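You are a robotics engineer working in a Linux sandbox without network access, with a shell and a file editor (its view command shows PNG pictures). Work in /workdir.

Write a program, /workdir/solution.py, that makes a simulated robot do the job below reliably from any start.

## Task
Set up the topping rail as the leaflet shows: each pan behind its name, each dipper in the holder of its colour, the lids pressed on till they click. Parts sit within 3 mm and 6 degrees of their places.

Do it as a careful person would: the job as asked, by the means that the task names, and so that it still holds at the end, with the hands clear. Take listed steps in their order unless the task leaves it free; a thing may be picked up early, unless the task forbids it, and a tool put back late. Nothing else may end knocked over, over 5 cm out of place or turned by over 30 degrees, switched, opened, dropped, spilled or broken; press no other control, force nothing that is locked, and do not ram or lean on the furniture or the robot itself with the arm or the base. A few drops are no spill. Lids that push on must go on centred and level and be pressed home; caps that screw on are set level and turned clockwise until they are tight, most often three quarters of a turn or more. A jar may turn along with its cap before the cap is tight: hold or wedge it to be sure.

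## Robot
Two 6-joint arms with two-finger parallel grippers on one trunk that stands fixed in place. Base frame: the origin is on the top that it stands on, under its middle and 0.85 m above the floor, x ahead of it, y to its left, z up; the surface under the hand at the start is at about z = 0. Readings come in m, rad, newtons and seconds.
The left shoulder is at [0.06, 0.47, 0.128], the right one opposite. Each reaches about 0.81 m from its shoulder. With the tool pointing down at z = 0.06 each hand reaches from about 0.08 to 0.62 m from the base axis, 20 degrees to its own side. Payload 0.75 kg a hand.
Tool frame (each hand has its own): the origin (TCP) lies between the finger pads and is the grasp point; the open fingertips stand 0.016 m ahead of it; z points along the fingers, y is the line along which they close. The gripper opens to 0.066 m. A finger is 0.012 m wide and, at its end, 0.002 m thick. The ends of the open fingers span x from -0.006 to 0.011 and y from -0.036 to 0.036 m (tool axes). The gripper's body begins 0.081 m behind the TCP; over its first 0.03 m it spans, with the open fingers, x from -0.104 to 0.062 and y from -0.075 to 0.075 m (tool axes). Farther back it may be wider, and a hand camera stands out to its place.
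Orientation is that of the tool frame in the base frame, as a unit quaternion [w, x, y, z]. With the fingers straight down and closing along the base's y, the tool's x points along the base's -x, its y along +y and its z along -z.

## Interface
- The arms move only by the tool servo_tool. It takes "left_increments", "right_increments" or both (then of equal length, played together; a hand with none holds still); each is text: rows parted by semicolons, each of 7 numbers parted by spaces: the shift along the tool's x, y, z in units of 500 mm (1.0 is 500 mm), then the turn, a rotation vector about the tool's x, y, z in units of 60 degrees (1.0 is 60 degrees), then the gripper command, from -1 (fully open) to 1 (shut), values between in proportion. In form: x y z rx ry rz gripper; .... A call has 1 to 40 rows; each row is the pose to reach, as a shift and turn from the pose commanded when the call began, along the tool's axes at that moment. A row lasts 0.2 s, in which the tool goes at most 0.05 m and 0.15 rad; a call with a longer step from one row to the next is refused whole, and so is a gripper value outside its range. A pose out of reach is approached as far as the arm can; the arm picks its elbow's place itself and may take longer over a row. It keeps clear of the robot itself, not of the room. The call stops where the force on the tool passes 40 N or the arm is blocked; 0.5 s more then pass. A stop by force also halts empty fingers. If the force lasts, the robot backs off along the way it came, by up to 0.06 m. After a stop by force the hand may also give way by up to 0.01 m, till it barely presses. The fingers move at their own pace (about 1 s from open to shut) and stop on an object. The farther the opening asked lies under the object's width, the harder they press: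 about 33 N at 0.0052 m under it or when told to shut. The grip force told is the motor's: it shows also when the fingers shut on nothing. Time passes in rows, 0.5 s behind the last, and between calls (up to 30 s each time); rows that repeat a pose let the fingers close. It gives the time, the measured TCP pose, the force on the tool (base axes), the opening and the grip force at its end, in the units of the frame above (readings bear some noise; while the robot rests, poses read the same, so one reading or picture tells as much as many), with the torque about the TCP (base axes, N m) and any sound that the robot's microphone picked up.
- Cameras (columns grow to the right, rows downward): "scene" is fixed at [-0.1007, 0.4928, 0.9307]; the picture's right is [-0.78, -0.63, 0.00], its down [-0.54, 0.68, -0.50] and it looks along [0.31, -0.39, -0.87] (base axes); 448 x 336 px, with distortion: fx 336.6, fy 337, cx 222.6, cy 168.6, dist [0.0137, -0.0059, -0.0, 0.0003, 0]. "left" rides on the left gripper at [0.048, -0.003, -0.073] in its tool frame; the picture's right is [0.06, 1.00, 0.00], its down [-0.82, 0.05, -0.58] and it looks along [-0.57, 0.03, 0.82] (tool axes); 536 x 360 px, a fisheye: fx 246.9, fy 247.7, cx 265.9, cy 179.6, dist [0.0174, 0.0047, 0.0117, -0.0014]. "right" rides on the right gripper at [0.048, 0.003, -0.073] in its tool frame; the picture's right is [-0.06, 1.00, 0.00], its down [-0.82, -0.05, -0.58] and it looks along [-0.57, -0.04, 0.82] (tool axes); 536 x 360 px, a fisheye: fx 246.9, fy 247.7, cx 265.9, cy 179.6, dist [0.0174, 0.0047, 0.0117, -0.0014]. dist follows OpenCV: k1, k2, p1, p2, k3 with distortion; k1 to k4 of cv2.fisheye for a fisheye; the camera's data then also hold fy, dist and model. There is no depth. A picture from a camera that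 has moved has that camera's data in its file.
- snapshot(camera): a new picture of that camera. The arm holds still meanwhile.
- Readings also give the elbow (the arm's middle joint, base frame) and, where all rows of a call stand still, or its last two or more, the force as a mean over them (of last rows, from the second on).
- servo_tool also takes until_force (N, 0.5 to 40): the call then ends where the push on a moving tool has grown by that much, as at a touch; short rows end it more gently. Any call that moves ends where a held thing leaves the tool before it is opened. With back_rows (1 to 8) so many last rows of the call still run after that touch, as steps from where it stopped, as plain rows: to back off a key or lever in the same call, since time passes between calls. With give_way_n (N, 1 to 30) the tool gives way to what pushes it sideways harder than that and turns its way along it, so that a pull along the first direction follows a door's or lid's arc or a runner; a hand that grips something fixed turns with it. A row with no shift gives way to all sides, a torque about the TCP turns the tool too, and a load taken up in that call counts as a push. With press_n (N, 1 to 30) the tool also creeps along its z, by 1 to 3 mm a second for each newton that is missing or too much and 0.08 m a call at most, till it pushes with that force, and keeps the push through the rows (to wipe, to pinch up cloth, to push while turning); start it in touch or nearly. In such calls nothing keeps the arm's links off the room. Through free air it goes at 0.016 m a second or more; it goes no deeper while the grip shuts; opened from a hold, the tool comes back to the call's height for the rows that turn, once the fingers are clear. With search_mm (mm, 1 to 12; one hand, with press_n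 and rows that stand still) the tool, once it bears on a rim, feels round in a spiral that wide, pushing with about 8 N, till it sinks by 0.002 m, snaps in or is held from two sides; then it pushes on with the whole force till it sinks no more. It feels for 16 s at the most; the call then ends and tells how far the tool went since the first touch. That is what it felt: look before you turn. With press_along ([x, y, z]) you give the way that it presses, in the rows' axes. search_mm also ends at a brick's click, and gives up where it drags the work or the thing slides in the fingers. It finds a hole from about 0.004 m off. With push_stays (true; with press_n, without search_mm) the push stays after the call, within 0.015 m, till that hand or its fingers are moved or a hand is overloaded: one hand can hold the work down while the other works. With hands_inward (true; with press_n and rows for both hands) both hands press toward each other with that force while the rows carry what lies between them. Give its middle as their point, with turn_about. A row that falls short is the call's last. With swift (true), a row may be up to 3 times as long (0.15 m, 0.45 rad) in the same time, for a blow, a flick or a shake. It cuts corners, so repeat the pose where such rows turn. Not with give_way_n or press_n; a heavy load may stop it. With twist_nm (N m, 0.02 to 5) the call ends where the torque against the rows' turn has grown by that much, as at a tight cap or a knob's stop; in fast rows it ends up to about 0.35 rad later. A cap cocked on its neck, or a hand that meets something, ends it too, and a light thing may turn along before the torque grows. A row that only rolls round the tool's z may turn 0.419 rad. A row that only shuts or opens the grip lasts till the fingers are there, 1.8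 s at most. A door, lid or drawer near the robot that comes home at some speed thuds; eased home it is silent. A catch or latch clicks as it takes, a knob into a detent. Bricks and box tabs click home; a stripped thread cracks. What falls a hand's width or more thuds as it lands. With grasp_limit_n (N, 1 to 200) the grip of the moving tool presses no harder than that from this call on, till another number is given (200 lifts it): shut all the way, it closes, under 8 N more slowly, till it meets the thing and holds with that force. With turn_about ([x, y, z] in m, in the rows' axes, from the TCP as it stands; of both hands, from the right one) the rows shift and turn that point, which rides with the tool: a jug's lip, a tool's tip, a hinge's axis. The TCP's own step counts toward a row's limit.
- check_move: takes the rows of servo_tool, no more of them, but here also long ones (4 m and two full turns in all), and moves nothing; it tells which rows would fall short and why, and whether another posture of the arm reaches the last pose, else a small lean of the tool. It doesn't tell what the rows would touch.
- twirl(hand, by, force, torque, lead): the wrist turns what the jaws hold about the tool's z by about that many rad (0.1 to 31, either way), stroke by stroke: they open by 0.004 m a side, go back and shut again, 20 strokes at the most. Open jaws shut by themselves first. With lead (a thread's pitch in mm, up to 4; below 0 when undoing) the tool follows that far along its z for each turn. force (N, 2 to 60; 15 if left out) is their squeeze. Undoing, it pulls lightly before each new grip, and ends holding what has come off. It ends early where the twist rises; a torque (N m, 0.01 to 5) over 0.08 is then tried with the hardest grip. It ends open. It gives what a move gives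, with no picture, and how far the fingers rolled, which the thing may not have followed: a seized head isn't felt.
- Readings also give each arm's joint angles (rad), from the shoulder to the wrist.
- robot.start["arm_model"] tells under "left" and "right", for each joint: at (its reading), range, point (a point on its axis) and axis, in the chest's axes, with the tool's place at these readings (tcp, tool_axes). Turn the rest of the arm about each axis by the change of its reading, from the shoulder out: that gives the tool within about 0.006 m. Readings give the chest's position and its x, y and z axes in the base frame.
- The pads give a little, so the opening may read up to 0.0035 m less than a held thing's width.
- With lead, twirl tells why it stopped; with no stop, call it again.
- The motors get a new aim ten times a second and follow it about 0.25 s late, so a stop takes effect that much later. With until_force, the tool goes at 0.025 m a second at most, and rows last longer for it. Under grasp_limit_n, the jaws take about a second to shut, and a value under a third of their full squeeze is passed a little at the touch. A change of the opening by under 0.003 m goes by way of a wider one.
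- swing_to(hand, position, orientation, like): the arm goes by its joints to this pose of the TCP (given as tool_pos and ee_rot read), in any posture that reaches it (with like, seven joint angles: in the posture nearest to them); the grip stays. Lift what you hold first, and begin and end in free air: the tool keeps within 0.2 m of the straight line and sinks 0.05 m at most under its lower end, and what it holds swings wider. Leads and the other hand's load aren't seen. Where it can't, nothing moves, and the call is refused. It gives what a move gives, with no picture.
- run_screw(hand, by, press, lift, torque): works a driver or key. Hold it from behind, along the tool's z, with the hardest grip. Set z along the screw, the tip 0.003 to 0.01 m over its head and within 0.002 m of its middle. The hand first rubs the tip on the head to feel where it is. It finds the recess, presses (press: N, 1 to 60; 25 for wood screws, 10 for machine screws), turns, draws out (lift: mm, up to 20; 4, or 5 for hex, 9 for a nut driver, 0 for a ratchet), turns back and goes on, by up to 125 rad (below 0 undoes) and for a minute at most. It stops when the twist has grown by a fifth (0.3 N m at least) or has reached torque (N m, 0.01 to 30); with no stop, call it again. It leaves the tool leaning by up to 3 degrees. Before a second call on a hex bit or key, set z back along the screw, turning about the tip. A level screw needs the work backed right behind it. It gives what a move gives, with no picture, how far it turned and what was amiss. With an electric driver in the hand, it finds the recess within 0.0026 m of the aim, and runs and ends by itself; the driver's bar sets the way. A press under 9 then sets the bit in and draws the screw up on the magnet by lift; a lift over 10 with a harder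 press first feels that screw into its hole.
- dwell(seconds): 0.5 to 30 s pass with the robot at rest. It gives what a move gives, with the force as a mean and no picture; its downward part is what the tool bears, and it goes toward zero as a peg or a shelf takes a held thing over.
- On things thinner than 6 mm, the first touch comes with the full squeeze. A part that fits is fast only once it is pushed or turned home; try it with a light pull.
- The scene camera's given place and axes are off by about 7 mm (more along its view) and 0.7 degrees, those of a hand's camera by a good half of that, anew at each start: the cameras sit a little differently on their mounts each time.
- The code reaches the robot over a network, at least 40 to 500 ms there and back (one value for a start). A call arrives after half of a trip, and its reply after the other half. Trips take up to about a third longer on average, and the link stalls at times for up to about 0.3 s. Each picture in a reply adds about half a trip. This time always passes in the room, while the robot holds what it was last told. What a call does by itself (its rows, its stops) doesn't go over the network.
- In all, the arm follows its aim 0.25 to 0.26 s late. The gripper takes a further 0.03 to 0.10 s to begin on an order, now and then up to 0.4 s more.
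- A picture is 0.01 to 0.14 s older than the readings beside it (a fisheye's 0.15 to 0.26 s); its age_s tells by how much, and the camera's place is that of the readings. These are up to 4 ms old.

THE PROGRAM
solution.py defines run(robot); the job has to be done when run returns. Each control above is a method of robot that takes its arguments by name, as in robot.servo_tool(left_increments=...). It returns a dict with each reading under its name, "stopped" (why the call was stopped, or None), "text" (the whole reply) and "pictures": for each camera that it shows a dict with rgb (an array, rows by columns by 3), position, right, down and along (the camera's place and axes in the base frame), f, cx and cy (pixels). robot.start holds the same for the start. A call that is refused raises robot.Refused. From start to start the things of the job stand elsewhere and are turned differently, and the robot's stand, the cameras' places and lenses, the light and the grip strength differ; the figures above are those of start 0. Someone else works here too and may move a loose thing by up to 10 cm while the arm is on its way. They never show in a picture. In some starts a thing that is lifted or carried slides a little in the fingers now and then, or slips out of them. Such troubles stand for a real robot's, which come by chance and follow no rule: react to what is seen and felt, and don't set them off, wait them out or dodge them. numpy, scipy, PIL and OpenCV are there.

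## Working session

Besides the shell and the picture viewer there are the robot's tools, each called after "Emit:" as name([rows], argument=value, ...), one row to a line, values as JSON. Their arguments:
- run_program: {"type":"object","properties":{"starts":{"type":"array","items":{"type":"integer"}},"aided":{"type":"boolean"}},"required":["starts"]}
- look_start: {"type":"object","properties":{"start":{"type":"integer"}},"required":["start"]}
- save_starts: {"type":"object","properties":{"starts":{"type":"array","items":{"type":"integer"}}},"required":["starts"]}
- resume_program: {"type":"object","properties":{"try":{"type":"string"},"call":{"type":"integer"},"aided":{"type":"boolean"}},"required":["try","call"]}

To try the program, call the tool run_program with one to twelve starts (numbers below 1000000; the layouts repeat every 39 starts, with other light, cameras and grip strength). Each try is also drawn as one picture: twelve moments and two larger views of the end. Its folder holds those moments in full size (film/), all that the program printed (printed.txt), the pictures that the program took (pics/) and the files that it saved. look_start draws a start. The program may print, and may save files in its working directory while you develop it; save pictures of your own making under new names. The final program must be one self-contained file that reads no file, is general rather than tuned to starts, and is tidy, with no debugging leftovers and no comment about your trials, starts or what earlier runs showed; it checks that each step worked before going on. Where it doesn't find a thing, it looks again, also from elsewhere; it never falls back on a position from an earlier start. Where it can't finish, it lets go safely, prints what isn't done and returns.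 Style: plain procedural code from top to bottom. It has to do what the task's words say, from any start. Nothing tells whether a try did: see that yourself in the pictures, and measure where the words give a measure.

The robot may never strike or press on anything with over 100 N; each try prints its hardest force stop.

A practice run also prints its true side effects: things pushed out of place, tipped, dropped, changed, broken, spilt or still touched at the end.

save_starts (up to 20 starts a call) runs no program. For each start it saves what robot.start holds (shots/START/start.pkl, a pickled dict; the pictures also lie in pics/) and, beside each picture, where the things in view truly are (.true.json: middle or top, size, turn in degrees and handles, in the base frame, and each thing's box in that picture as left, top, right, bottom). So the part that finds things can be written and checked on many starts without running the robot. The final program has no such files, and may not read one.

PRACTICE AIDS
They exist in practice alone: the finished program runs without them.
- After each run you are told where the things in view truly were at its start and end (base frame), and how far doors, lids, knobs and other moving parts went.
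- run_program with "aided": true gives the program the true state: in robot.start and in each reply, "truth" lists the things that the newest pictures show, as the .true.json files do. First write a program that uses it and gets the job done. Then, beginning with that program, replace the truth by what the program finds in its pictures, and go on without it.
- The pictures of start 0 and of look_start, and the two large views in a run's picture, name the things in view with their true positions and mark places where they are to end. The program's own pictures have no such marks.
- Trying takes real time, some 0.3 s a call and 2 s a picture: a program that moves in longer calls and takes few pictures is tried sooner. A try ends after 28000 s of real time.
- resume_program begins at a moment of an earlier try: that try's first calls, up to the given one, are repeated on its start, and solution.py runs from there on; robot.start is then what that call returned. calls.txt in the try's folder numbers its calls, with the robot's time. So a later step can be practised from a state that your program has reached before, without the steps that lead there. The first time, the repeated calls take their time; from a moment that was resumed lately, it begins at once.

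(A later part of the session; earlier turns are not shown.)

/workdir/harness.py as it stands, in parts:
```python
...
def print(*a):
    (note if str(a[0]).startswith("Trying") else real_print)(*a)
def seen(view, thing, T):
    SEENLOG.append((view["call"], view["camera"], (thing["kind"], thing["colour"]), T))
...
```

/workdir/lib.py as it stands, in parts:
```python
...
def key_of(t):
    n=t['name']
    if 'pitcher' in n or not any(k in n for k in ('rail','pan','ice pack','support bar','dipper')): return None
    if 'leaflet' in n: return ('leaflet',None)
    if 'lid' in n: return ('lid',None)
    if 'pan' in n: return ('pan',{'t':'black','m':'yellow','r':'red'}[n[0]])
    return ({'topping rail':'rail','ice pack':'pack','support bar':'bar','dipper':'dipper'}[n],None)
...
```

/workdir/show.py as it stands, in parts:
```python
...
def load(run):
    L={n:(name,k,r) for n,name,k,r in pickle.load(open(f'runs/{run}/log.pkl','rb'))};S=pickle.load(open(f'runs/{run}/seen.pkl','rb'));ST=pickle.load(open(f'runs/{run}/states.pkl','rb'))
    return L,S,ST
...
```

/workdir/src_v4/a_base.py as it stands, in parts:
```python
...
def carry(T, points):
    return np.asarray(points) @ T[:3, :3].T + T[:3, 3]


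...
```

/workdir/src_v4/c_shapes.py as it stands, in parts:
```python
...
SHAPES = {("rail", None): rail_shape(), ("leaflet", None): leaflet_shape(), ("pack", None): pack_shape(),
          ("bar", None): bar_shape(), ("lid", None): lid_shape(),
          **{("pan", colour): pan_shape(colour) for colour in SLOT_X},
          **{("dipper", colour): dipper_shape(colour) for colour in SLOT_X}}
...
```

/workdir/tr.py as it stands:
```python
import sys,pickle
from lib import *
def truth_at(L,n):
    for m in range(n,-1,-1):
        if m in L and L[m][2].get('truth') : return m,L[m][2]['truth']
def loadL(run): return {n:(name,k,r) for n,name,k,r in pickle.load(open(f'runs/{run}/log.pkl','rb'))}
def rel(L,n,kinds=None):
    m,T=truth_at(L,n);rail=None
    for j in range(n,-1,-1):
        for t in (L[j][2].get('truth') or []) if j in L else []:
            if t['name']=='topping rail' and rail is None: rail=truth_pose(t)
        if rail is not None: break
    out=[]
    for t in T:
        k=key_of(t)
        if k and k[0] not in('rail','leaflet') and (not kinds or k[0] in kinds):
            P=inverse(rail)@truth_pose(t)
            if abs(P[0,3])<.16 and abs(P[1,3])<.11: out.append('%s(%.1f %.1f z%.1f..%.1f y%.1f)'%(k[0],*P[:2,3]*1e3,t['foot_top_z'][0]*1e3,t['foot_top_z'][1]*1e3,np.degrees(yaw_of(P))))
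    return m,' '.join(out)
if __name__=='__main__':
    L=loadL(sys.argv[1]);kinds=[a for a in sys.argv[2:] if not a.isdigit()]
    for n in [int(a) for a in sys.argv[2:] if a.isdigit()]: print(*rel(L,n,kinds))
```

View /workdir/v/a.png

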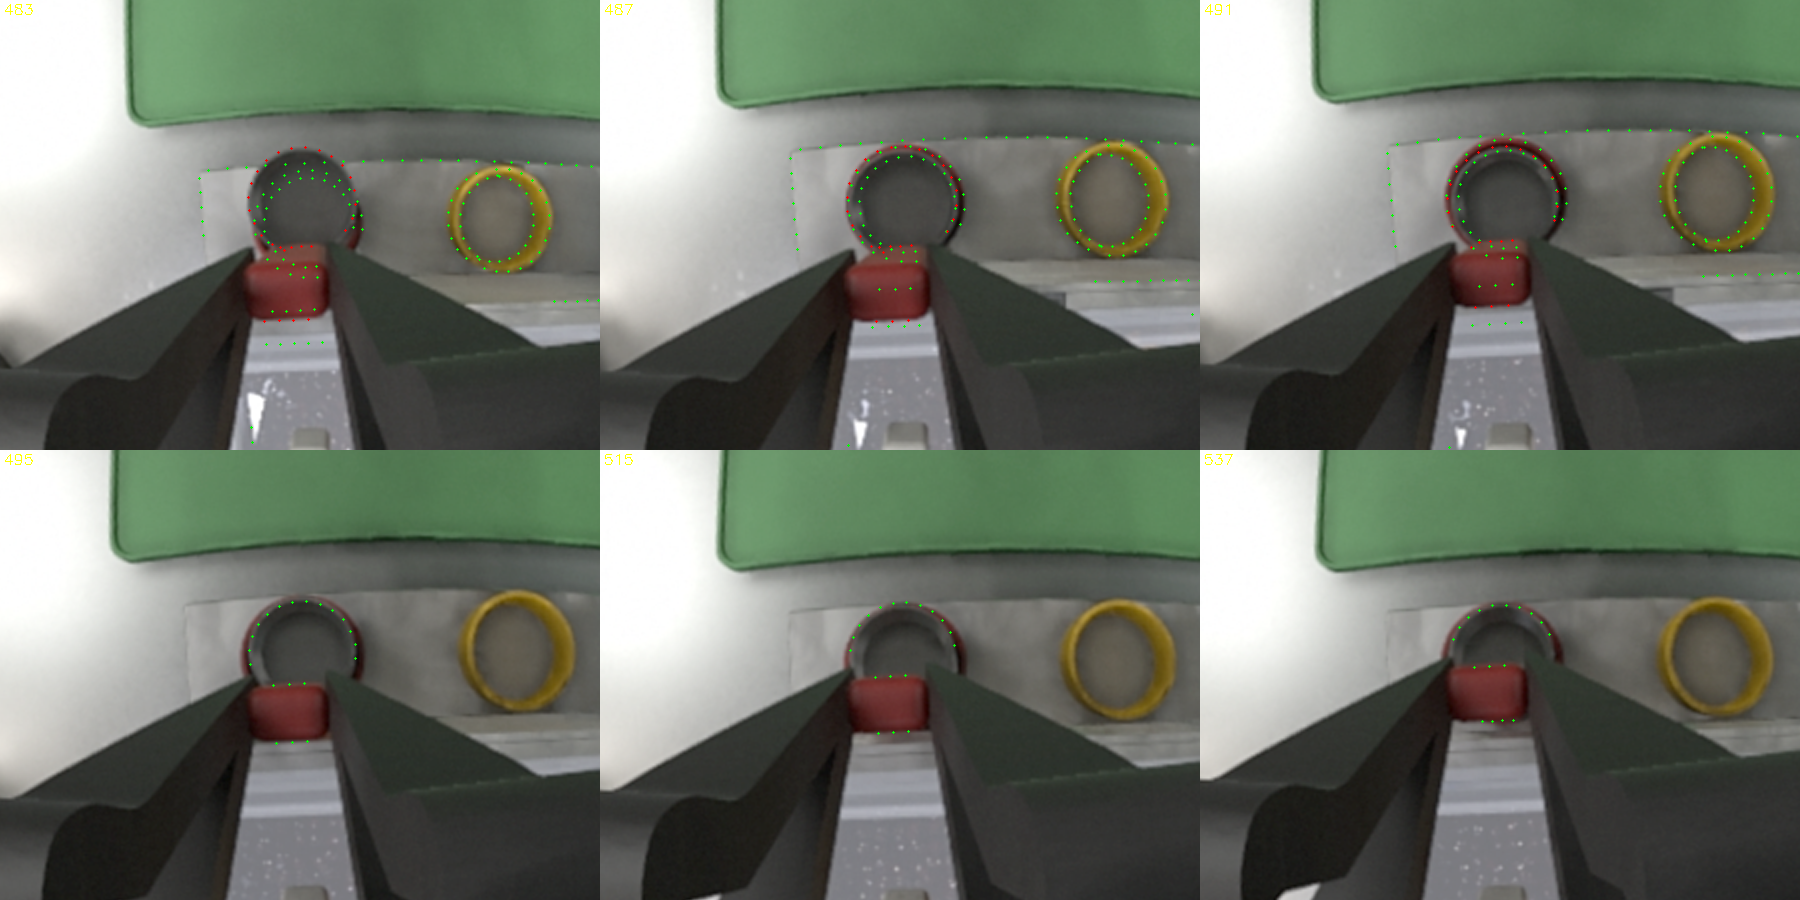

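```bash
cd /workdir; export OMP_NUM_THREADS=1 OPENBLAS_NUM_THREADS=1; cat > holderr.py <<'E'
from tr import *
stats={}
for run in sorted(sum([glob.glob('runs/%s_*'%a) for a in sys.argv[1:]],[])):
    L=loadL(run[5:]);S=pickle.load(open(run+'/seen.pkl','rb'));N=open(run+'/notes.txt').read().splitlines()
    slid={int(l.split()[2]):l for l in N if l.startswith('SLID')}
    for l in N:
        if l.startswith('hold'):
            kind,n=l.split()[1],int(l.split()[2]);T=[T for c,_,k,T in S if c==n and k[0]==kind][0]
            tr=[t for t in L[n][2].get('truth') or [] if key_of(t) and key_of(t)[0]==kind]
            if not tr: continue
            hull=carry(T,SHAPES[kind,'red' if kind in('pan','dipper') else None]['hull'])
            lo,hi=[np.array(v) for v in {'pack':((-.0545,0,0),(.06,0,.022)),'bar':((0,0,0),(0,0,.014)),'pan':((0,0,0),(0,0,.053)),'lid':((0,0,0),(0,0,.0273)),'dipper':((0,-.019,0),(0,.023,.1153))}[kind]]
            c=carry(T,(lo+hi)/2);t=min(tr,key=lambda t:np.linalg.norm(c-t['centre']));e=(c-t['centre'])*1e3
            stats.setdefault(kind,[]).append(e)
            if n in slid or np.linalg.norm(e)>3.2: print(run[5:],kind,n,l.split()[3],'err',e.round(1),slid.get(n,'')[5:].split(' ',2)[-1][:60])
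for k,e in stats.items(): print(k,len(e),np.median(e,0),np.std(e,0))
E
python3 holderr.py 019 020
```

```text
019_start39 pack 98 0.83 err [ 4.1  2.3 -1.8] 
019_start39 pack 100 0.77 err [4.9 2.5 0.3] 
019_start39 pack 104 0.79 err [ 4.4  2.8 -0.1] 
019_start39 pack 130 0.61 err [ 3.6  4.8 -1.8] 0.84 [  -9.3   -3.2    8.1   35.8 -243.9  -57.4]
019_start39 pack 132 0.50 err [ 4.5  5.4 -2.3] 0.85 [  -5.1    0.4    3.2   -4.8 -139.6    5.7]
019_start39 pack 136 0.85 err [ 4.3  4.6 -2.6] 
019_start39 bar 238 0.81 err [5.8 1.8 0.9] 
019_start39 bar 241 0.74 err [ 5.   3.6 -0.2] 
019_start39 bar 248 0.72 err [ 4.7  4.1 -0.2] 
019_start39 bar 291 0.86 err [ 6.6  3.8 -0.5] 
019_start39 bar 294 0.78 err [ 3.9  4.1 -0.7] 
019_start39 bar 298 0.78 err [ 4.3  4.1 -1. ] 
019_start39 bar 302 0.78 err [ 4.8  4.  -0.6] 
019_start39 pan 330 0.83 err [ 3.5  4.3 -0.6] 
019_start39 pan 333 0.82 err [ 3.   4.2 -0.5] 
019_start39 pan 337 0.84 err [2.9 4.4 0. ] 
019_start39 pan 341 0.80 err [3.1 4.2 0.2] 
019_start39 pan 365 0.70 err [ 2.7  3.2 -0.9] 
019_start39 pan 368 0.73 err [4.3 4.  0.3] 
019_start39 pan 374 0.66 err [4.6 3.9 0.2] 
019_start39 pan 376 0.73 err [4.7 3.6 0.5] 
019_start39 pan 402 0.85 err [ 2.4  3.5 -0.8] 
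019_start39 pan 405 0.84 err [5.2 3.8 0.9] 
019_start39 pan 411 0.84 err [4.9 3.9 0.6] 
019_start39 pan 414 0.78 err [4.3 4.4 0.2] 
019_start39 lid 440 0.71 err [ 6.5  3.6 -0. ] 
019_start39 lid 443 0.70 err [4.8 3.9 0. ] 
019_start39 lid 449 0.65 err [ 4.7  4.2 -0.3] 
019_start39 lid 477 0.81 err [5.3 4.9 0.1] 
019_start39 lid 480 0.72 err [ 4.   4.4 -0.2] 
019_start39 lid 484 0.75 err [ 4.   4.7 -0.2] 
019_start39 lid 512 0.79 err [ 6.   4.2 -0.5] 
019_start39 lid 515 0.74 err [ 4.3  3.4 -0.5] 
019_start39 lid 534 0.77 err [ 4.8  2.3 -0.6] 
019_start39 lid 537 0.70 err [ 4.   3.7 -0.3] 
019_start39 lid 543 0.66 err [ 3.5  4.5 -0.8] 
019_start39 dipper 567 0.65 err [ 5.4  3.3 -0.1] 
019_start39 dipper 569 0.74 err [ 4.6  3.3 -0.3] 
019_start39 dipper 575 0.70 err [4.7 3.6 0.1] 
019_start39 dipper 599 0.70 err [ 5.2  4.  -0.2] 
019_start39 dipper 601 0.73 err [ 4.   3.2 -1.2] 
019_start39 dipper 605 0.64 err [ 4.4  3.8 -1.1] 
019_start39 dipper 607 0.68 err [ 3.4  3.2 -1.3] 
019_start39 dipper 632 0.00 err [ 5.1  4.1 -1.2] 
019_start39 dipper 636 0.00 err [ 5.4  3.9 -0.8] 
019_start39 dipper 657 0.71 err [5.2 4.5 0.2] 
019_start39 dipper 659 0.69 err [ 2.9  4.2 -0.2] 
019_start39 dipper 664 0.69 err [3.5 4.6 0.4] 
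019_start39 dipper 666 0.74 err [ 3.3  3.8 -0.6] 
019_start42 pack 104 0.80 err [-1.6  4.3  0.1] 
019_start42 pack 109 0.81 err [-2.4  5.   0.3] 
019_start42 pack 135 0.83 err [-0.9  3.2  0.4] 
019_start42 pack 138 0.53 err [-1.4  2.5  0.6] 0.80 [  -3.2    0.1    5.4   -2.4 -149.3    1.4]
019_start42 pack 165 0.87 err [-1.5  2.9  0.9] 
019_start42 pack 172 0.59 err [-1.6  3.3 -0.2] 0.80 [ 0.7 -0.2  1.3  4.  37.4  3.9]
019_start42 pack 177 0.72 err [-2.   3.1  0.9] 
019_start42 pack 179 0.72 err [-2.   3.   0.4] 
019_start42 bar 274 0.69 err [-0.6  3.6 -0.2] 
019_start42 bar 279 0.67 err [-1.1  3.1 -0.7] 
019_start42 bar 304 0.75 err [-4.1  3.   1.5] 
019_start42 bar 307 0.73 err [-3.8  3.6  1.5] 
019_start42 bar 313 0.73 err [-3.4  3.5  0.5] 
019_start42 bar 315 0.63 err [-2.1  3.2  0.8] 0.73 [  -3.1   -0.2   -0.6    0.5 -101.3    1.4]
019_start42 bar 318 0.74 err [-1.8  3.3  1. ] 
019_start42 bar 324 0.75 err [-1.8  2.9  0.7] 
019_start42 pan 384 0.79 err [-1.8  2.9  0.6] 
019_start42 pan 404 0.79 err [-1.7  2.8  0.6] 
019_start42 pan 406 0.81 err [-2.   2.8  0.3] 
019_start42 pan 412 0.76 err [-2.1  3.1  0.4] 
019_start42 pan 441 0.68 err [-1.4  3.4  0.5] 
019_start42 pan 463 0.70 err [-2.3  3.   1.1] 
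019_start42 pan 469 0.65 err [-2.3  3.7  1. ] 
019_start42 lid 493 0.69 err [-3.2  3.1 -0.3] 
019_start42 lid 496 0.72 err [-1.7  3.3 -0.9] 
019_start42 lid 500 0.69 err [-2.   3.1 -0.2] 
019_start42 lid 528 0.78 err [-2.2  2.7  0.5] 
019_start42 lid 531 0.74 err [-1.7  3.3  0.6] 
019_start42 lid 564 0.56 err [-0.8  2.8 -0.6] 0.80 [-0.  -0.1  4.5  4.5 -3.4  0.7]
019_start42 lid 568 0.77 err [-1.9  2.7 -0.6] 
019_start42 dipper 598 0.59 err [-1.8  3.2 -1.1] 0.74 [ -0.9  -1.3   4.6  11.6  -7.4 -14.8]
019_start42 dipper 602 0.73 err [-2.1  2.6 -1.1] 
019_start42 dipper 662 0.75 err [-1.9  2.7 -1.2] 
019_start42 dipper 666 0.74 err [-1.5  2.8 -0.5] 
019_start50 pan 232 0.68 err [ 3.3  0.  -0.5] 
019_start50 pan 241 0.66 err [ 1.3 -0.2  0.9] 0.74 [  0.3   0.3  -0.3  -6.7 -20.1  -3.4]
019_start50 pan 268 0.71 err [ 3.4 -0.2 -1.2] 
019_start53 pack 141 0.84 err [-2.5  2.1  0.3] 
019_start53 bar 176 0.78 err [0.  3.7 0.5] 
019_start53 bar 182 0.79 err [-0.5  3.2  0.4] 
019_start53 bar 212 0.71 err [-0.9  3.5 -1.3] 
019_start53 bar 217 0.68 err [-1.6  3.7 -1.5] 
019_start53 pan 246 0.82 err [-2.1  3.2  0.6] 
019_start53 pan 254 0.80 err [-1.7  2.8  0.4] 
019_start53 pan 279 0.68 err [-2.7  2.5  0.4] 
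019_start53 pan 305 0.74 err [-0.9  3.2  0.5] 
019_start53 pan 346 0.78 err [-2.6  3.7 -1.1] 
019_start53 pan 372 0.79 err [1.  3.2 0.8] 
019_start53 lid 406 0.73 err [-0.1  3.5 -0.9] 
019_start53 lid 412 0.69 err [ 0.4  3.8 -0.4] 
019_start53 lid 439 0.79 err [2.5 2.1 0.1] 
019_start53 lid 477 0.78 err [2.8 3.3 0.5] 
019_start53 lid 487 0.78 err [-1.   3.1 -1.1] 
019_start53 dipper 523 0.73 err [ 1.5  3.1 -0.4] 
019_start58 pack 96 0.82 err [-5.   1.6 -0.4] 
019_start58 pack 98 0.83 err [-4.1  2.7  0.1] 
019_start58 pack 105 0.82 err [-4.1  1.8  0.1] 
019_start58 pack 132 0.73 err [-5.   1.2 -3.8] 
019_start58 pack 136 0.60 err [-2.4  3.1 -0.9] 0.78 [ 1.4  0.8 -1.8 -9.3 33.5 17.1]
019_start58 pack 140 0.75 err [-2.3  3.5 -1.5] 
019_start58 pack 144 0.78 err [-3.1  3.9 -1.5] 
019_start58 bar 170 0.83 err [-3.  4.  0.] 
019_start58 bar 176 0.79 err [-2.7  3.5 -0.3] 
019_start58 bar 178 0.82 err [-1.9  3.5  0. ] 
019_start58 bar 204 0.85 err [-1.2  4.9 -0.3] 
019_start58 pan 241 0.79 err [-6.9  5.3 -0.4] 
019_start58 pan 245 0.79 err [-2.7  2.1  0.6] 
019_start58 pan 285 0.74 err [-7.9  2.5 -0.6] 
019_start58 pan 289 0.69 err [-2.3  3.2  0.2] 
019_start58 pan 296 0.77 err [-2.5  2.9  1.3] 
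019_start58 pan 322 0.82 err [-5.9  4.3  0.1] 
019_start58 pan 326 0.77 err [-2.9  4.6  0.7] 
019_start58 pan 331 0.77 err [-2.9  4.6  1. ] 
019_start58 pan 336 0.79 err [-2.7  5.1  0.7] 
019_start58 lid 366 0.79 err [-0.8  3.6 -0.3] 
019_start58 lid 370 0.72 err [-2.2  2.7  0.2] 
019_start58 lid 375 0.68 err [-2.6  2.3  0.6] 
019_start58 lid 404 0.72 err [-3.   2.9  0.2] 
019_start58 lid 408 0.74 err [-2.9  3.1 -0.1] 
019_start58 lid 438 0.75 err [-2.6  3.9  0.5] 
019_start58 lid 444 0.76 err [-2.   3.6 -0.1] 
019_start58 lid 448 0.78 err [-2.4  3.7 -0.6] 
019_start58 lid 450 0.78 err [-2.6  3.5 -0.1] 
019_start58 lid 452 0.80 err [-2.8  3.8 -0.7] 
019_start58 dipper 480 0.73 err [-3.3  2.8 -0.3] 
019_start58 dipper 486 0.69 err [-3.4  1.8 -0.4] 
019_start58 dipper 512 0.68 err [-0.5  3.5  1.8] 
019_start58 dipper 515 0.66 err [-2.8  2.4  1.6] 
019_start58 dipper 521 0.70 err [-3.   2.6  1.1] 
019_start58 dipper 523 0.70 err [-2.5  3.2  1.7] 
019_start58 dipper 552 0.70 err [-3.4  3.6 -0.2] 
019_start58 dipper 556 0.62 err [-2.4  3.  -0.5] 
019_start67 pack 122 0.74 err [-3.2  1.2  1.6] 
019_start67 bar 292 0.80 err [0.8 0.3 3.5] 
019_start67 bar 296 0.79 err [0.1 2.1 3.3] 
019_start67 bar 300 0.79 err [-0.7  2.   3.4] 
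019_start67 bar 302 0.77 err [-1.3  1.   3.6] 
019_start67 pan 361 0.70 err [-3.2  0.3  2.1] 
019_start67 pan 398 0.87 err [-3.9  0.4  0.8] 
020_start108 pack 124 0.81 err [-3.3 -6.  -0.7] 
020_start108 pack 126 0.81 err [-4.1 -5.   0.2] 
020_start108 pack 130 0.82 err [-4.1 -4.7 -0.1] 
020_start108 pack 132 0.82 err [-3.5 -4.7 -0.1] 
020_start108 pack 157 0.78 err [-1.4 -1.1 -3.4] 
020_start108 pack 159 0.74 err [-3.  -8.7 -3.3] 
020_start108 pack 163 0.77 err [-2.7 -8.3 -3. ] 
020_start108 pack 167 0.77 err [-2.8 -8.5 -2.7] 
020_start108 bar 193 0.75 err [-4.9 -3.9  0.2] 
020_start108 bar 196 0.82 err [-3.9 -5.4  0.4] 
020_start108 bar 201 0.80 err [-3.5 -5.4  0.3] 
020_start108 bar 225 0.84 err [-6.  -3.5 -0.2] 
020_start108 bar 228 0.77 err [-5.  -5.3  0.6] 
020_start108 bar 233 0.74 err [-4.3 -4.9  0.3] 
020_start108 bar 235 0.75 err [-4.1 -4.7 -0.4] 
020_start108 bar 237 0.76 err [-5.2 -5.1  0.2] 
020_start108 pan 265 0.80 err [-1.7 -5.4  0.7] 
020_start108 pan 268 0.82 err [-3.8 -4.7  0.8] 
020_start108 pan 272 0.83 err [-3.2 -5.   0.4] 
020_start108 pan 296 0.70 err [-1.2 -3.6  0.4] 
020_start108 pan 299 0.76 err [-3.2 -5.7  0.7] 
020_start108 pan 304 0.70 err [-3.7 -5.4  0.9] 
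020_start108 pan 328 0.85 err [-0.9 -4.9  0.8] 
020_start108 pan 331 0.81 err [-3.8 -2.5  1.2] 
020_start108 pan 350 0.83 err [-3.6 -3.  -0.1] 
020_start108 pan 352 0.84 err [-4.3 -5.1  0.9] 
020_start108 pan 357 0.82 err [-4.3 -4.3  0.5] 
020_start108 pan 359 0.82 err [-4.6 -4.5  1.2] 
020_start108 pan 361 0.85 err [-4.7 -4.6  1. ] 
020_start108 lid 386 0.75 err [-6.6 -3.5  0.5] 
020_start108 lid 389 0.76 err [-5.3 -4.8  0.5] 
020_start108 lid 393 0.71 err [-5.1 -4.3  0.6] 
020_start108 lid 421 0.81 err [-6.9 -4.9  0.5] 
020_start108 lid 424 0.72 err [-4.  -5.3 -0.1] 
020_start108 lid 428 0.72 err [-3.8 -4.6  0.5] 
020_start108 lid 430 0.77 err [-3.6 -5.4  0.5] 
020_start108 lid 458 0.75 err [-6.5 -5.3  0.6] 
020_start108 lid 461 0.71 err [-4.1 -2.   0.1] 
020_start108 lid 480 0.71 err [-3.9 -3.4 -1. ] 
020_start108 lid 483 0.72 err [-3.2 -5.2 -0.1] 
020_start108 lid 488 0.72 err [-3.2 -4.8  0.2] 
020_start108 dipper 513 0.68 err [-6.1 -3.9  1.2] 
020_start108 dipper 515 0.72 err [-5.1 -4.6  0.8] 
020_start108 dipper 519 0.72 err [-5.1 -4.5  0.6] 
020_start108 dipper 545 0.64 err [-5.6 -4.7  0.3] 
020_start108 dipper 547 0.68 err [-3.6 -4.6 -0.2] 
020_start108 dipper 550 0.69 err [-4.2 -3.7 -0. ] 
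020_start108 dipper 575 0.68 err [-6.3 -4.   0.1] 
020_start108 dipper 577 0.65 err [-3.5 -4.   0. ] 
020_start108 dipper 581 0.66 err [-2.5 -3.7 -0.1] 
020_start46 pack 95 0.80 err [ 6.6 -0.5  0.4] 
020_start46 pack 97 0.81 err [ 6.  -0.1  0.8] 
020_start46 pack 103 0.82 err [ 5.9 -0.1  0.8] 
020_start46 pack 106 0.83 err [6.1 0.1 0.4] 
020_start46 pack 130 0.81 err [5.5 1.5 0.2] 
020_start46 pack 133 0.84 err [ 6.6  0.9 -0.8] 
020_start46 pack 153 0.83 err [ 5.6  0.6 -0.6] 
020_start46 pack 156 0.82 err [ 6.7  1.1 -0.4] 
020_start46 pack 161 0.83 err [6.5 1.5 0. ] 
020_start46 bar 186 0.86 err [5.5 0.5 0.5] 
020_start46 bar 189 0.76 err [6.3 0.7 0.7] 
020_start46 bar 195 0.66 err [5.1 1.3 0.4] 0.79 [ 1.2  0.1  2.  -1.3  3.4 -3.1]
020_start46 bar 200 0.75 err [5.6 0.7 0.8] 
020_start46 bar 205 0.77 err [5.  1.2 0.7] 
020_start46 bar 231 0.81 err [ 3.9 -0.3 -1.4] 
020_start46 bar 234 0.72 err [ 7.8  0.6 -0.6] 
020_start46 bar 238 0.72 err [ 8.4  1.1 -1.2] 
020_start46 bar 242 0.72 err [ 8.2  1.  -0.7] 
020_start46 pan 270 0.71 err [6.1 1.  0.4] 
020_start46 pan 272 0.77 err [5.7 1.1 1.1] 
020_start46 pan 276 0.71 err [5.9 0.2 0.6] 
020_start46 pan 300 0.77 err [6.1 1.1 0.5] 
020_start46 pan 303 0.77 err [6.  0.3 0.4] 
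020_start46 pan 308 0.71 err [5.6 0.5 0.7] 
020_start46 pan 310 0.76 err [5.4 1.  1.4] 
020_start46 pan 333 0.77 err [6.5 1.2 0.5] 
020_start46 pan 336 0.75 err [6.1 1.4 0.3] 
020_start46 pan 356 0.76 err [6.1 1.4 0.1] 
020_start46 pan 359 0.77 err [ 5.8  0.9 -0.1] 
020_start46 pan 365 0.76 err [6.1 0.3 0.9] 
020_start46 lid 388 0.79 err [5.5 1.2 0.4] 
020_start46 lid 391 0.80 err [ 6.3  0.9 -0.1] 
020_start46 lid 395 0.84 err [ 6.6  0.4 -0.3] 
020_start46 lid 423 0.77 err [5.8 0.3 0.3] 
020_start46 lid 426 0.82 err [ 6.9  1.  -0.4] 
020_start46 lid 432 0.81 err [ 7.1  0.6 -0.4] 
020_start46 lid 437 0.79 err [ 6.6  0.9 -0.1] 
020_start46 lid 462 0.79 err [ 6.4  1.1 -0.3] 
020_start46 lid 465 0.72 err [6.  0.8 0.2] 
020_start46 lid 470 0.73 err [ 6.1  0.  -0.5] 
020_start46 lid 472 0.74 err [ 5.8  0.3 -0.5] 
020_start46 dipper 500 0.73 err [6.8 1.4 0.7] 
020_start46 dipper 502 0.72 err [6.3 0.5 0.6] 
020_start46 dipper 507 0.75 err [6.1 0.6 0.7] 
020_start46 dipper 530 0.49 err [5.6 1.5 2. ] 0.74 [ -13.7    0.8    7.7   -6.6 -135.5    4.2]
020_start46 dipper 532 0.77 err [5.8 0.4 2.5] 
020_start46 dipper 538 0.75 err [5.4 0.8 2.5] 
020_start46 dipper 540 0.76 err [5.8 1.3 3.2] 
020_start46 dipper 542 0.74 err [5.5 0.5 2.6] 
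020_start46 dipper 568 0.76 err [5.7 0.5 0.3] 
020_start46 dipper 571 0.72 err [5.9 0.3 0.5] 
020_start46 dipper 577 0.74 err [5.6 0.8 0.5] 
020_start46 dipper 581 0.62 err [ 6.  -0.1  3.5] 0.72 [ -0.3   1.6   0.7 -14.8   0.9  -5.6]
020_start46 dipper 583 0.67 err [6.6 1.8 2.5] 0.77 [ 0.3 -0.4  1.2  3.7 -6.5  2.6]
020_start79 pack 97 0.82 err [ 3.6 -3.5 -0.1] 
020_start79 pack 99 0.82 err [ 1.1 -3.1 -0.1] 
020_start79 pack 104 0.81 err [ 1.4 -3.8 -0.3] 
020_start79 pack 149 0.83 err [ 3.3 -1.6  0. ] 
020_start79 pack 152 0.78 err [-0.7 -3.7  0.1] 
020_start79 pack 158 0.82 err [-0.2 -4.  -0. ] 
020_start79 bar 192 0.80 err [ 1.5 -2.9  0.6] 
020_start79 bar 216 0.84 err [-1.3 -3.5  0.3] 
020_start79 bar 219 0.78 err [ 0.4 -3.9 -0.1] 
020_start79 bar 225 0.79 err [ 1.  -4.3  0.3] 
020_start79 pan 251 0.84 err [ 5.3 -5.3 -0.5] 
020_start79 pan 281 0.71 err [ 4.5 -2.7 -0.1] 
020_start79 pan 285 0.69 err [ 0.9 -3.8  0.5] 
020_start79 pan 289 0.75 err [ 0.9 -4.6  0.2] 
020_start79 pan 291 0.81 err [ 0.2 -4.4  1.6] 
020_start79 pan 316 0.88 err [ 3.2 -4.5 -0.4] 
020_start79 pan 320 0.81 err [ 0.3 -5.5  0.6] 
020_start79 pan 324 0.80 err [ 0.6 -5.2  0.8] 
020_start79 lid 351 0.78 err [-3.3 -2.4 -0.1] 
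020_start79 lid 354 0.71 err [ 1.9 -3.3  0.1] 
020_start79 lid 358 0.77 err [ 1.3 -4.2  0.5] 
020_start79 lid 384 0.82 err [-2.7 -3.3 -0.1] 
020_start79 lid 387 0.71 err [ 0.6 -3.7 -0.2] 
020_start79 lid 391 0.65 err [ 0.7 -3.2  0.5] 
020_start79 lid 403 0.71 err [ 1.3 -3.9  0.1] 
020_start79 lid 407 0.64 err [ 1.  -4.1  0.3] 
020_start79 lid 436 0.83 err [-2.3 -4.1 -0.7] 
020_start79 lid 440 0.78 err [ 0.  -4.3  0.5] 
020_start79 lid 445 0.60 err [-0.1 -4.1  2.2] 0.73 [ -1.4   0.6   2.2 -19.  -28.6  -5.8]
020_start79 lid 448 0.69 err [-0.6 -4.4  1.1] 0.80 [ -0.8  -0.4   0.6  15.1 -15.9  28.3]
020_start79 lid 452 0.78 err [-0.1 -4.1  0.9] 
020_start79 dipper 483 0.69 err [ 2.5 -2.8  1.9] 
020_start79 dipper 487 0.64 err [ 1.7 -2.6  8. ] 0.75 [  2.   -0.1  -5.2   1.1 -13.   -0.1]
020_start79 dipper 491 0.61 err [ 2.1 -2.9 13.6] 0.76 [ -3.4  -0.3  -2.7   2.4 -52.1   1.2]
020_start79 dipper 493 0.74 err [ 1.7 -3.4 13.2] 
020_start79 dipper 495 0.44 err [ 2.1 -5.1  9.3] 0.73 [ -9.4   0.1   1.9  -1.  -59.6   1.8]
020_start79 dipper 498 0.70 err [ 1.8 -4.9  8.4] 
020_start79 dipper 502 0.71 err [ 1.7 -4.3  8.9] 
020_start79 dipper 504 0.60 err [ 1.6 -2.7  9.9] 
020_start79 dipper 507 0.36 err [ 2.4 -4.2  6. ] 0.74 [ -5.2  -0.2   0.8   1.8 -34.8   1.7]
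020_start79 dipper 513 0.74 err [ 2.  -4.4  6.9] 
020_start79 dipper 515 0.68 err [ 2.1 -3.1  7.1] 
020_start79 dipper 518 0.71 err [ 1.5 -3.6  6.2] 
020_start79 dipper 522 0.70 err [ 2.1 -4.   5.6] 
020_start79 dipper 524 0.69 err [ 2.5 -2.8  6. ] 
020_start79 dipper 527 0.67 err [ 2.  -4.1  6.3] 
020_start79 dipper 533 0.58 err [ 2.1 -4.3  6.3] 
020_start79 dipper 535 0.70 err [ 1.1 -4.9  6.2] 
020_start79 dipper 537 0.63 err [ 1.9 -4.4  6.3] 
020_start79 dipper 561 0.71 err [-0.6 -3.5  0.7] 
020_start79 dipper 564 0.48 err [ 1.6 -3.8  3.3] 0.74 [ -7.2   0.   -0.2  -0.6 -74.2   1.1]
020_start79 dipper 570 0.71 err [ 1.4 -4.3  3.6] 
020_start79 dipper 572 0.74 err [ 1.3 -4.7  3. ] 
020_start79 dipper 574 0.68 err [ 1.5 -4.1  3.5] 
020_start79 dipper 597 0.80 err [-1.4 -3.  -0.7] 
020_start79 dipper 600 0.74 err [ 1.9 -3.3 -1. ] 
020_start90 pack 113 0.80 err [-7.5  0.4 -0.2] 
020_start90 pack 115 0.77 err [-8.4 -0.7  1. ] 
020_start90 pack 120 0.80 err [-8.1 -0.7  0.4] 
020_start90 pack 122 0.81 err [-7.7 -0.6 -0.1] 
020_start90 pack 170 0.76 err [-8.1 -0.3  0.5] 
020_start90 pack 172 0.77 err [-6.5  0.1 -0.3] 
020_start90 pack 192 0.82 err [-8.8  0.4 -1.4] 
020_start90 pack 194 0.81 err [-8.7 -0.4  0.3] 
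020_start90 pack 199 0.80 err [-8.9 -0.3  0.1] 
020_start90 bar 221 0.78 err [-8.1  1.   0.3] 
020_start90 bar 224 0.76 err [-8.4  1.7  0.3] 
020_start90 bar 228 0.76 err [-8.6  1.3  0.2] 
020_start90 bar 255 0.76 err [-7.7  1.6  0.3] 
020_start90 bar 258 0.76 err [-8.4  0.8 -0. ] 
020_start90 bar 263 0.76 err [-8.8  0.8  0.7] 
020_start90 pan 290 0.79 err [-7.9  0.5  1.3] 
020_start90 pan 292 0.79 err [-8.4  0.2  1. ] 
020_start90 pan 296 0.80 err [-8.6 -0.2  1. ] 
020_start90 pan 298 0.84 err [-8.5  0.2  0.6] 
020_start90 pan 321 0.73 err [-7.2  1.2  1.1] 
020_start90 pan 324 0.67 err [-8.1  2.4  0.6] 
020_start90 pan 344 0.70 err [-9.5  0.7 -0.4] 
020_start90 pan 346 0.69 err [-9.2  1.5  1.1] 
020_start90 pan 351 0.67 err [-9.1  1.3  0.9] 
020_start90 pan 353 0.67 err [-8.8  1.8  0.8] 
020_start90 pan 376 0.81 err [-7.4  1.3  0.6] 
020_start90 pan 379 0.75 err [-7.6  2.2  0.3] 
020_start90 pan 400 0.78 err [-9.2  1.1 -0.3] 
020_start90 pan 402 0.75 err [-8.9  1.6  0.9] 
020_start90 pan 406 0.78 err [-8.8  2.   0.8] 
020_start90 pan 432 0.59 err [-7.7  0.5  1.1] 0.78 [ -1.1  -4.3  -0.9  70.9 -45.2   6.5]
020_start90 pan 434 0.78 err [-8.   1.1  0.4] 
020_start90 pan 438 0.70 err [-8.2  0.8  0.9] 
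020_start90 pan 463 0.80 err [-9.   1.8  0.9] 
020_start90 pan 465 0.80 err [-9.3  1.6  0.8] 
020_start90 pan 470 0.74 err [-8.6  1.3  0.8] 
020_start90 lid 494 0.75 err [-7.3  1.2 -0.1] 
020_start90 lid 497 0.75 err [-10.3   1.7   0.7] 
020_start90 lid 501 0.69 err [-9.3  1.   0.6] 
020_start90 lid 528 0.68 err [-8.   1.8 -0.2] 
020_start90 lid 531 0.76 err [-9.   0.9  0.6] 
020_start90 lid 537 0.77 err [-8.3  1.4  0.5] 
020_start90 lid 539 0.71 err [-9.1  1.6  0.1] 
020_start90 lid 565 0.86 err [-8.2  1.8  0.1] 
020_start90 lid 568 0.73 err [-9.3  1.5  0.6] 
020_start90 lid 573 0.72 err [-9.1  1.2  0.2] 
020_start90 lid 577 0.73 err [-9.9  1.8  0.4] 
020_start90 dipper 604 0.72 err [-7.7  1.3  0.9] 
020_start90 dipper 606 0.74 err [-9.1  1.6 -0.2] 
020_start90 dipper 610 0.73 err [-9.2  1.   0.1] 
020_start90 dipper 635 0.68 err [-8.3  1.  -0.6] 
020_start90 dipper 637 0.70 err [-7.8  1.7  0.3] 
020_start90 dipper 643 0.72 err [-8.6  1.6 -0.3] 
020_start90 dipper 668 0.74 err [-8.   0.7 -0.3] 
020_start90 dipper 671 0.72 err [-9.1  1.3 -0.6] 
020_start90 dipper 674 0.68 err [-9.4  0.4 -0.5] 
020_start94 pack 142 0.69 err [ 0.6 -0.3 -0.4] 0.82 [ 1.1 -0.7 -0.2 -7.3 28.4 -9. ]
020_start94 lid 430 0.68 err [ 0.6 -0.8 -0.5] 0.77 [  0.1   0.    2.5 -11.9  20.7   0.2]
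020_start94 dipper 503 0.69 err [-1.4  0.2  3.4] 0.79 [ -1.3   0.3   0.5  -1.5 -41.8  -0. ]
020_start94 dipper 509 0.73 err [-0.3  0.6  3.5] 
020_start94 dipper 511 0.74 err [-1.1  0.5  3.8] 
020_start94 dipper 513 0.76 err [-0.8  0.1  3.6] 
020_start98 pack 98 0.84 err [ 7.5 -0.7 -0.4] 
020_start98 pack 101 0.83 err [ 7.8 -3.4  0.9] 
020_start98 pack 106 0.83 err [ 7.6 -3.8  0.2] 
020_start98 pack 131 0.81 err [ 8.5 -5.  -3.6] 
020_start98 pack 133 0.79 err [ 8.2 -6.4 -3.8] 
020_start98 pack 137 0.80 err [ 7.9 -5.4 -4.2] 
020_start98 pack 139 0.82 err [ 8.5 -5.7 -3. ] 
020_start98 bar 166 0.78 err [ 6.4 -0.8  0.3] 
020_start98 bar 169 0.73 err [ 8.9 -2.3 -0.4] 
020_start98 bar 173 0.72 err [ 9.  -2.2 -0.4] 
020_start98 bar 201 0.82 err [ 5.6 -2.2  0.2] 
020_start98 bar 205 0.81 err [ 7.1 -3.4  0.2] 
020_start98 bar 209 0.80 err [ 7.  -2.9  0.2] 
020_start98 bar 212 0.79 err [ 7.2 -3.1 -0. ] 
020_start98 pan 239 0.83 err [ 9.1 -2.8  0.5] 
020_start98 pan 242 0.77 err [ 8.  -2.5 -0.1] 
020_start98 pan 246 0.71 err [ 8.5 -2.5  0.2] 
020_start98 pan 269 0.70 err [ 9.4 -1.7  0.6] 
020_start98 pan 272 0.58 err [ 8.3 -3.5  0.3] 
020_start98 pan 277 0.68 err [ 7.9 -2.9  0.5] 
020_start98 pan 301 0.85 err [ 9.4 -3.1  0.3] 
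020_start98 pan 304 0.80 err [ 7.6 -0.2  0.6] 
020_start98 pan 324 0.78 err [ 7.1 -1.2 -0.5] 
020_start98 pan 326 0.78 err [ 7.  -3.  -0.2] 
020_start98 pan 330 0.72 err [ 7.1 -2.8  0.4] 
020_start98 lid 356 0.70 err [ 4.1 -2.5 -1.1] 
020_start98 lid 359 0.79 err [ 6.5 -3.1  0.2] 
020_start98 lid 364 0.73 err [ 7.5 -2.7  0.1] 
020_start98 lid 391 0.84 err [ 5.4 -2.4 -0.2] 
020_start98 lid 393 0.77 err [ 7.7 -3.   0.2] 
020_start98 lid 399 0.78 err [ 7.  -2.   0.3] 
020_start98 lid 401 0.76 err [ 8.  -1.9  0.2] 
020_start98 lid 428 0.81 err [ 4.8 -3.8 -0.1] 
020_start98 lid 431 0.76 err [ 7.  -0.9 -0. ] 
020_start98 lid 451 0.68 err [ 6.9 -0.7 -0.5] 
020_start98 lid 455 0.79 err [ 9.5 -1.8 -0.2] 
020_start98 lid 460 0.79 err [ 8.2 -2.1  0.3] 
020_start98 dipper 487 0.73 err [ 5.6 -1.7 -0.4] 
020_start98 dipper 489 0.73 err [ 6.8 -2.2 -0.3] 
020_start98 dipper 494 0.75 err [ 6.6 -2.  -0.4] 
020_start98 dipper 520 0.72 err [ 6.1 -2.7  0. ] 
020_start98 dipper 522 0.71 err [ 7.1 -2.2  0. ] 
020_start98 dipper 527 0.75 err [ 7.7 -2.2 -0.1] 
020_start98 dipper 556 0.67 err [ 6.2 -2.2  0.1] 
020_start98 dipper 558 0.71 err [ 8.7 -2.5 -0.1] 
020_start98 dipper 562 0.73 err [ 8.9 -2.8  0.1] 
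020_start98 dipper 596 0.77 err [ 7.2 -2.9 -0.1] 
020_start98 dipper 598 0.70 err [ 6.8 -2.7 -0. ] 
020_start98 dipper 602 0.73 err [ 6.8 -1.8 -0.3] 
pack 103 [-0.4   0.39 -0.05] [4.2  2.9  1.15]
bar 108 [-0.26  0.73  0.21] [3.92 2.48 0.91]
pan 185 [-0.47  0.75  0.49] [4.33 2.47 0.54]
lid 159 [-0.08  0.53 -0.09] [4.1  2.58 0.51]
dipper 169 [0.85 0.4  0.19] [3.74 2.51 2.64]
```

```bash
cd /workdir; export OMP_NUM_THREADS=1 OPENBLAS_NUM_THREADS=1; awk '/MOVE pan right call 387/{f=1} /MOVE lid right call 482/{f=0} f' runs/020_start90/notes.txt | grep -E "^(MOVE|line up|RESULT|SLID|MISP|  high|  down|shut)" | cut -c1-130; python3 tr.py 020_start90 pan 406 419 438 451 481; echo; grep -B3 -A1 "MISPL" runs/020_start83/notes.txt | cut -c1-130;  python3 tr.py 020_start83 dipper 629; grep -B3 -A6 FORGET runs/020_start98/notes.txt | cut -c1-130; python3 tr.py 020_start98 dipper 572
```

```text
MOVE pan right call 387 [135.  -0.   0.] to [90.  27.3 35.5] tool [ 0.   2.5 55. ] [ 0.  0. -1.] bank 0
  down [-0.  -0.3 -0.6 -3.   3.2  1.4]
shut 0.0514 0.1
line up 0 [ -1.2   0.2 -62.2   2.8   5.6   4.5]
line up 1 [ 0.5 -0.4  0.1  0.6 -4.8 -0.1]
  down [ 0.5 -0.3 -0.9  0.1 -4.2  0.1] [0.7, 1.2, 2.6]
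RESULT pan 417 4 0.73 [-0.6 -1.   0.2  0.3 -0.6 21.4] 0.79 [  3.1  -2.8   3.5  34.4 -58.6 -18.5]
MISPLACED pan
RESULT pan 417 4 0.74 [-0.2  0.7 -0.1  0.  -0.4  1.2] 0.74 [-0.1  0.8 -0.1  1.4 -2.8  1.1]
RESULT pan 417 4 0.78 [ 1.  -0.3 -0.1  0.9  0.4  1.4] 0.78 [ 0.8 -0.  -0.2  9.2  4.2  1.8]
MOVE pan left call 420 [358.4  24.7  38.5] to [-90.   27.3  35.5] tool [ 0.   2.9 55.6] [-0.  -0.2 -1. ] bank 0
  down [ 0.2 -0.3  0.4 -0.6 -6.7  3.1]
shut 0.0526 0.1
SLID pan 432 0.78 [ -1.1  -4.3  -0.9  70.9 -45.2   6.5]
line up 0 [  1.8   0.7 -64.    9.8   2.9   4.4]
line up 1 [-0.6 -0.2 -1.4  8.7  1.5  1.7]
  down [ 0.4 -0.  -0.9  6.5  0.8  0.6] [0.9, 0.3, 1.8]
RESULT pan 449 4 0.76 [-1.  -0.6 -0.4  0.2 -1.1 -3. ] 0.77 [ -0.6  -0.5  -0.9   2.9 -11.7  -1.5]
RESULT pan 449 4 0.63 [ 0.7  0.9  0.1 -0.9 -0.2 10.3] 0.66 [  3.6  -0.5   2.  -53.2  95.7  -6.2]
RESULT pan 449 4 0.68 [ 1.4  5.6  0.  -0.2  1.4 -2.2] 0.70 [  0.3   5.    0.6 -14.4  27.2  13.7]
MISPLACED pan
MOVE pan right call 452 [ 351.7 -153.6   35.4] to [90.  27.3 35.5] tool [ 0.   2.5 55. ] [ 0.  0. -1.] bank 0
  down [-0.2 -0.3 -0.1  0.8  1.5  1.5]
shut 0.0513 0.1
line up 0 [ -0.8   0.  -63.5  -9.3   2.6   0.8]
line up 1 [-0.4 -0.5  0.1  1.   2.7 -0.6]
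  down [-0.4 -0.4 -0.8  1.9  3.2 -0.2] [0.6, 0.8, 2.6]
RESULT pan 481 4 0.83 [-1.2 -0.7  0.1  0.1 -0.6  5.1] 0.79 [  0.9  -2.    2.6 -20.3 -38.7  -5.9]
RESULT pan 481 4 0.76 [-0.2  0.7 -0.   0.  -0.3  2.8] 0.76 [-0.2  0.8 -0.2  3.2 -2.2  2.1]
RESULT pan 481 4 0.79 [ 0.6  0.7 -0.2  0.5  0.1 -0.9] 0.79 [ 0.6  1.  -0.4  6.7  0.2 -0.7]
406 pan(-90.6 26.2 z35.0..88.0 y1.0) pan(-0.4 28.1 z35.0..88.0 y-180.0) pan(90.9 28.0 z46.0..100.0 y-179.0)
419 pan(-90.6 26.2 z35.0..88.0 y1.0) pan(-0.4 28.1 z35.0..88.0 y-180.0) pan(90.9 28.0 z35.0..88.0 y-180.0)
438 pan(-90.7 27.2 z48.0..103.0 y0.0) pan(-0.4 28.1 z35.0..88.0 y-180.0) pan(90.9 28.0 z35.0..88.0 y-180.0)
451 pan(-90.6 26.2 z35.0..88.0 y1.0) pan(-0.4 28.1 z35.0..88.0 y-180.0) pan(90.9 28.0 z35.0..88.0 y-180.0)
481 pan(-90.6 26.2 z35.0..88.0 y1.0) pan(-0.4 28.1 z35.0..88.0 y-180.0) pan(89.8 28.9 z35.0..88.0 y-180.0)

rail 629 0.78 [ 0.4  0.3 -0.3 -0.1  0.9  3.1]
RESULT dipper 629 4 0.85 [  0.1   0.3  -0.    1.4   1.2 -16.5] 0.86 [-0.1  1.  -0.1  8.9  5.4 -6.9]
RESULT dipper 629 4 0.84 [ -1.8   1.7   0.    0.    0.1 -38.2] 0.85 [ -2.1   1.6   0.5  -0.2  -1.  -48.8]
MISPLACED dipper
RESULT dipper 629 4 0.86 [ 0.9 -0.1 -0.1  0.9 -0.2 -9.3] 0.88 [  0.3   0.4   0.1   9.3  -3.1 -15.8]
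629 dipper(-88.3 -60.6 z22.0..137.0 y1.0) dipper(-0.1 -58.3 z22.0..137.0 y1.0) dipper(91.7 -60.7 z22.0..137.0 y1.0)
RESULT dipper 575 4 0.83 [ -1.7  -0.1  -0.    0.9   0.3 -51.8] 0.84 [ -1.9   0.2  -0.1   4.5   1.8 -59.3]
RESULT dipper 575 4 0.82 [ -1.    0.5  -0.1   0.9  -0.3 -24.4] 0.83 [ -0.8   1.1  -0.3   8.6  -7.4 -51. ]
RESULT dipper 575 4 0.00 [-0.  0. -0.  0.  0.  0.] 0.00 [ 0. -0.  4.  0.  0.  0.]
FORGET dipper red [287.8 -51.8  21.2]
  cand dipper red [287.1 -52.   22.4] -94 1.16 0.81
  cand dipper red [304.3 -77.3  23.6] -9 0.74 0.52
  cand dipper red [288.4 -17.5  21.7] 177 0.51 0.48
found dipper red [287.1 -52.   22.4] -94 tilt 0.2 1.97
plan dipper [0.]
MOVE dipper right call 585 [287.1 -52.   22.4] to [ 90.  -60.2  22. ] tool [  0.   19.9 108. ] [ 0.  0. -1.] bank 0
572 dipper(-91.0 -60.0 z22.0..137.0 y-1.0) dipper(-1.0 -59.0 z22.0..137.0 y-1.0) dipper(90.0 -60.0 z22.0..137.0 y0.0)
```

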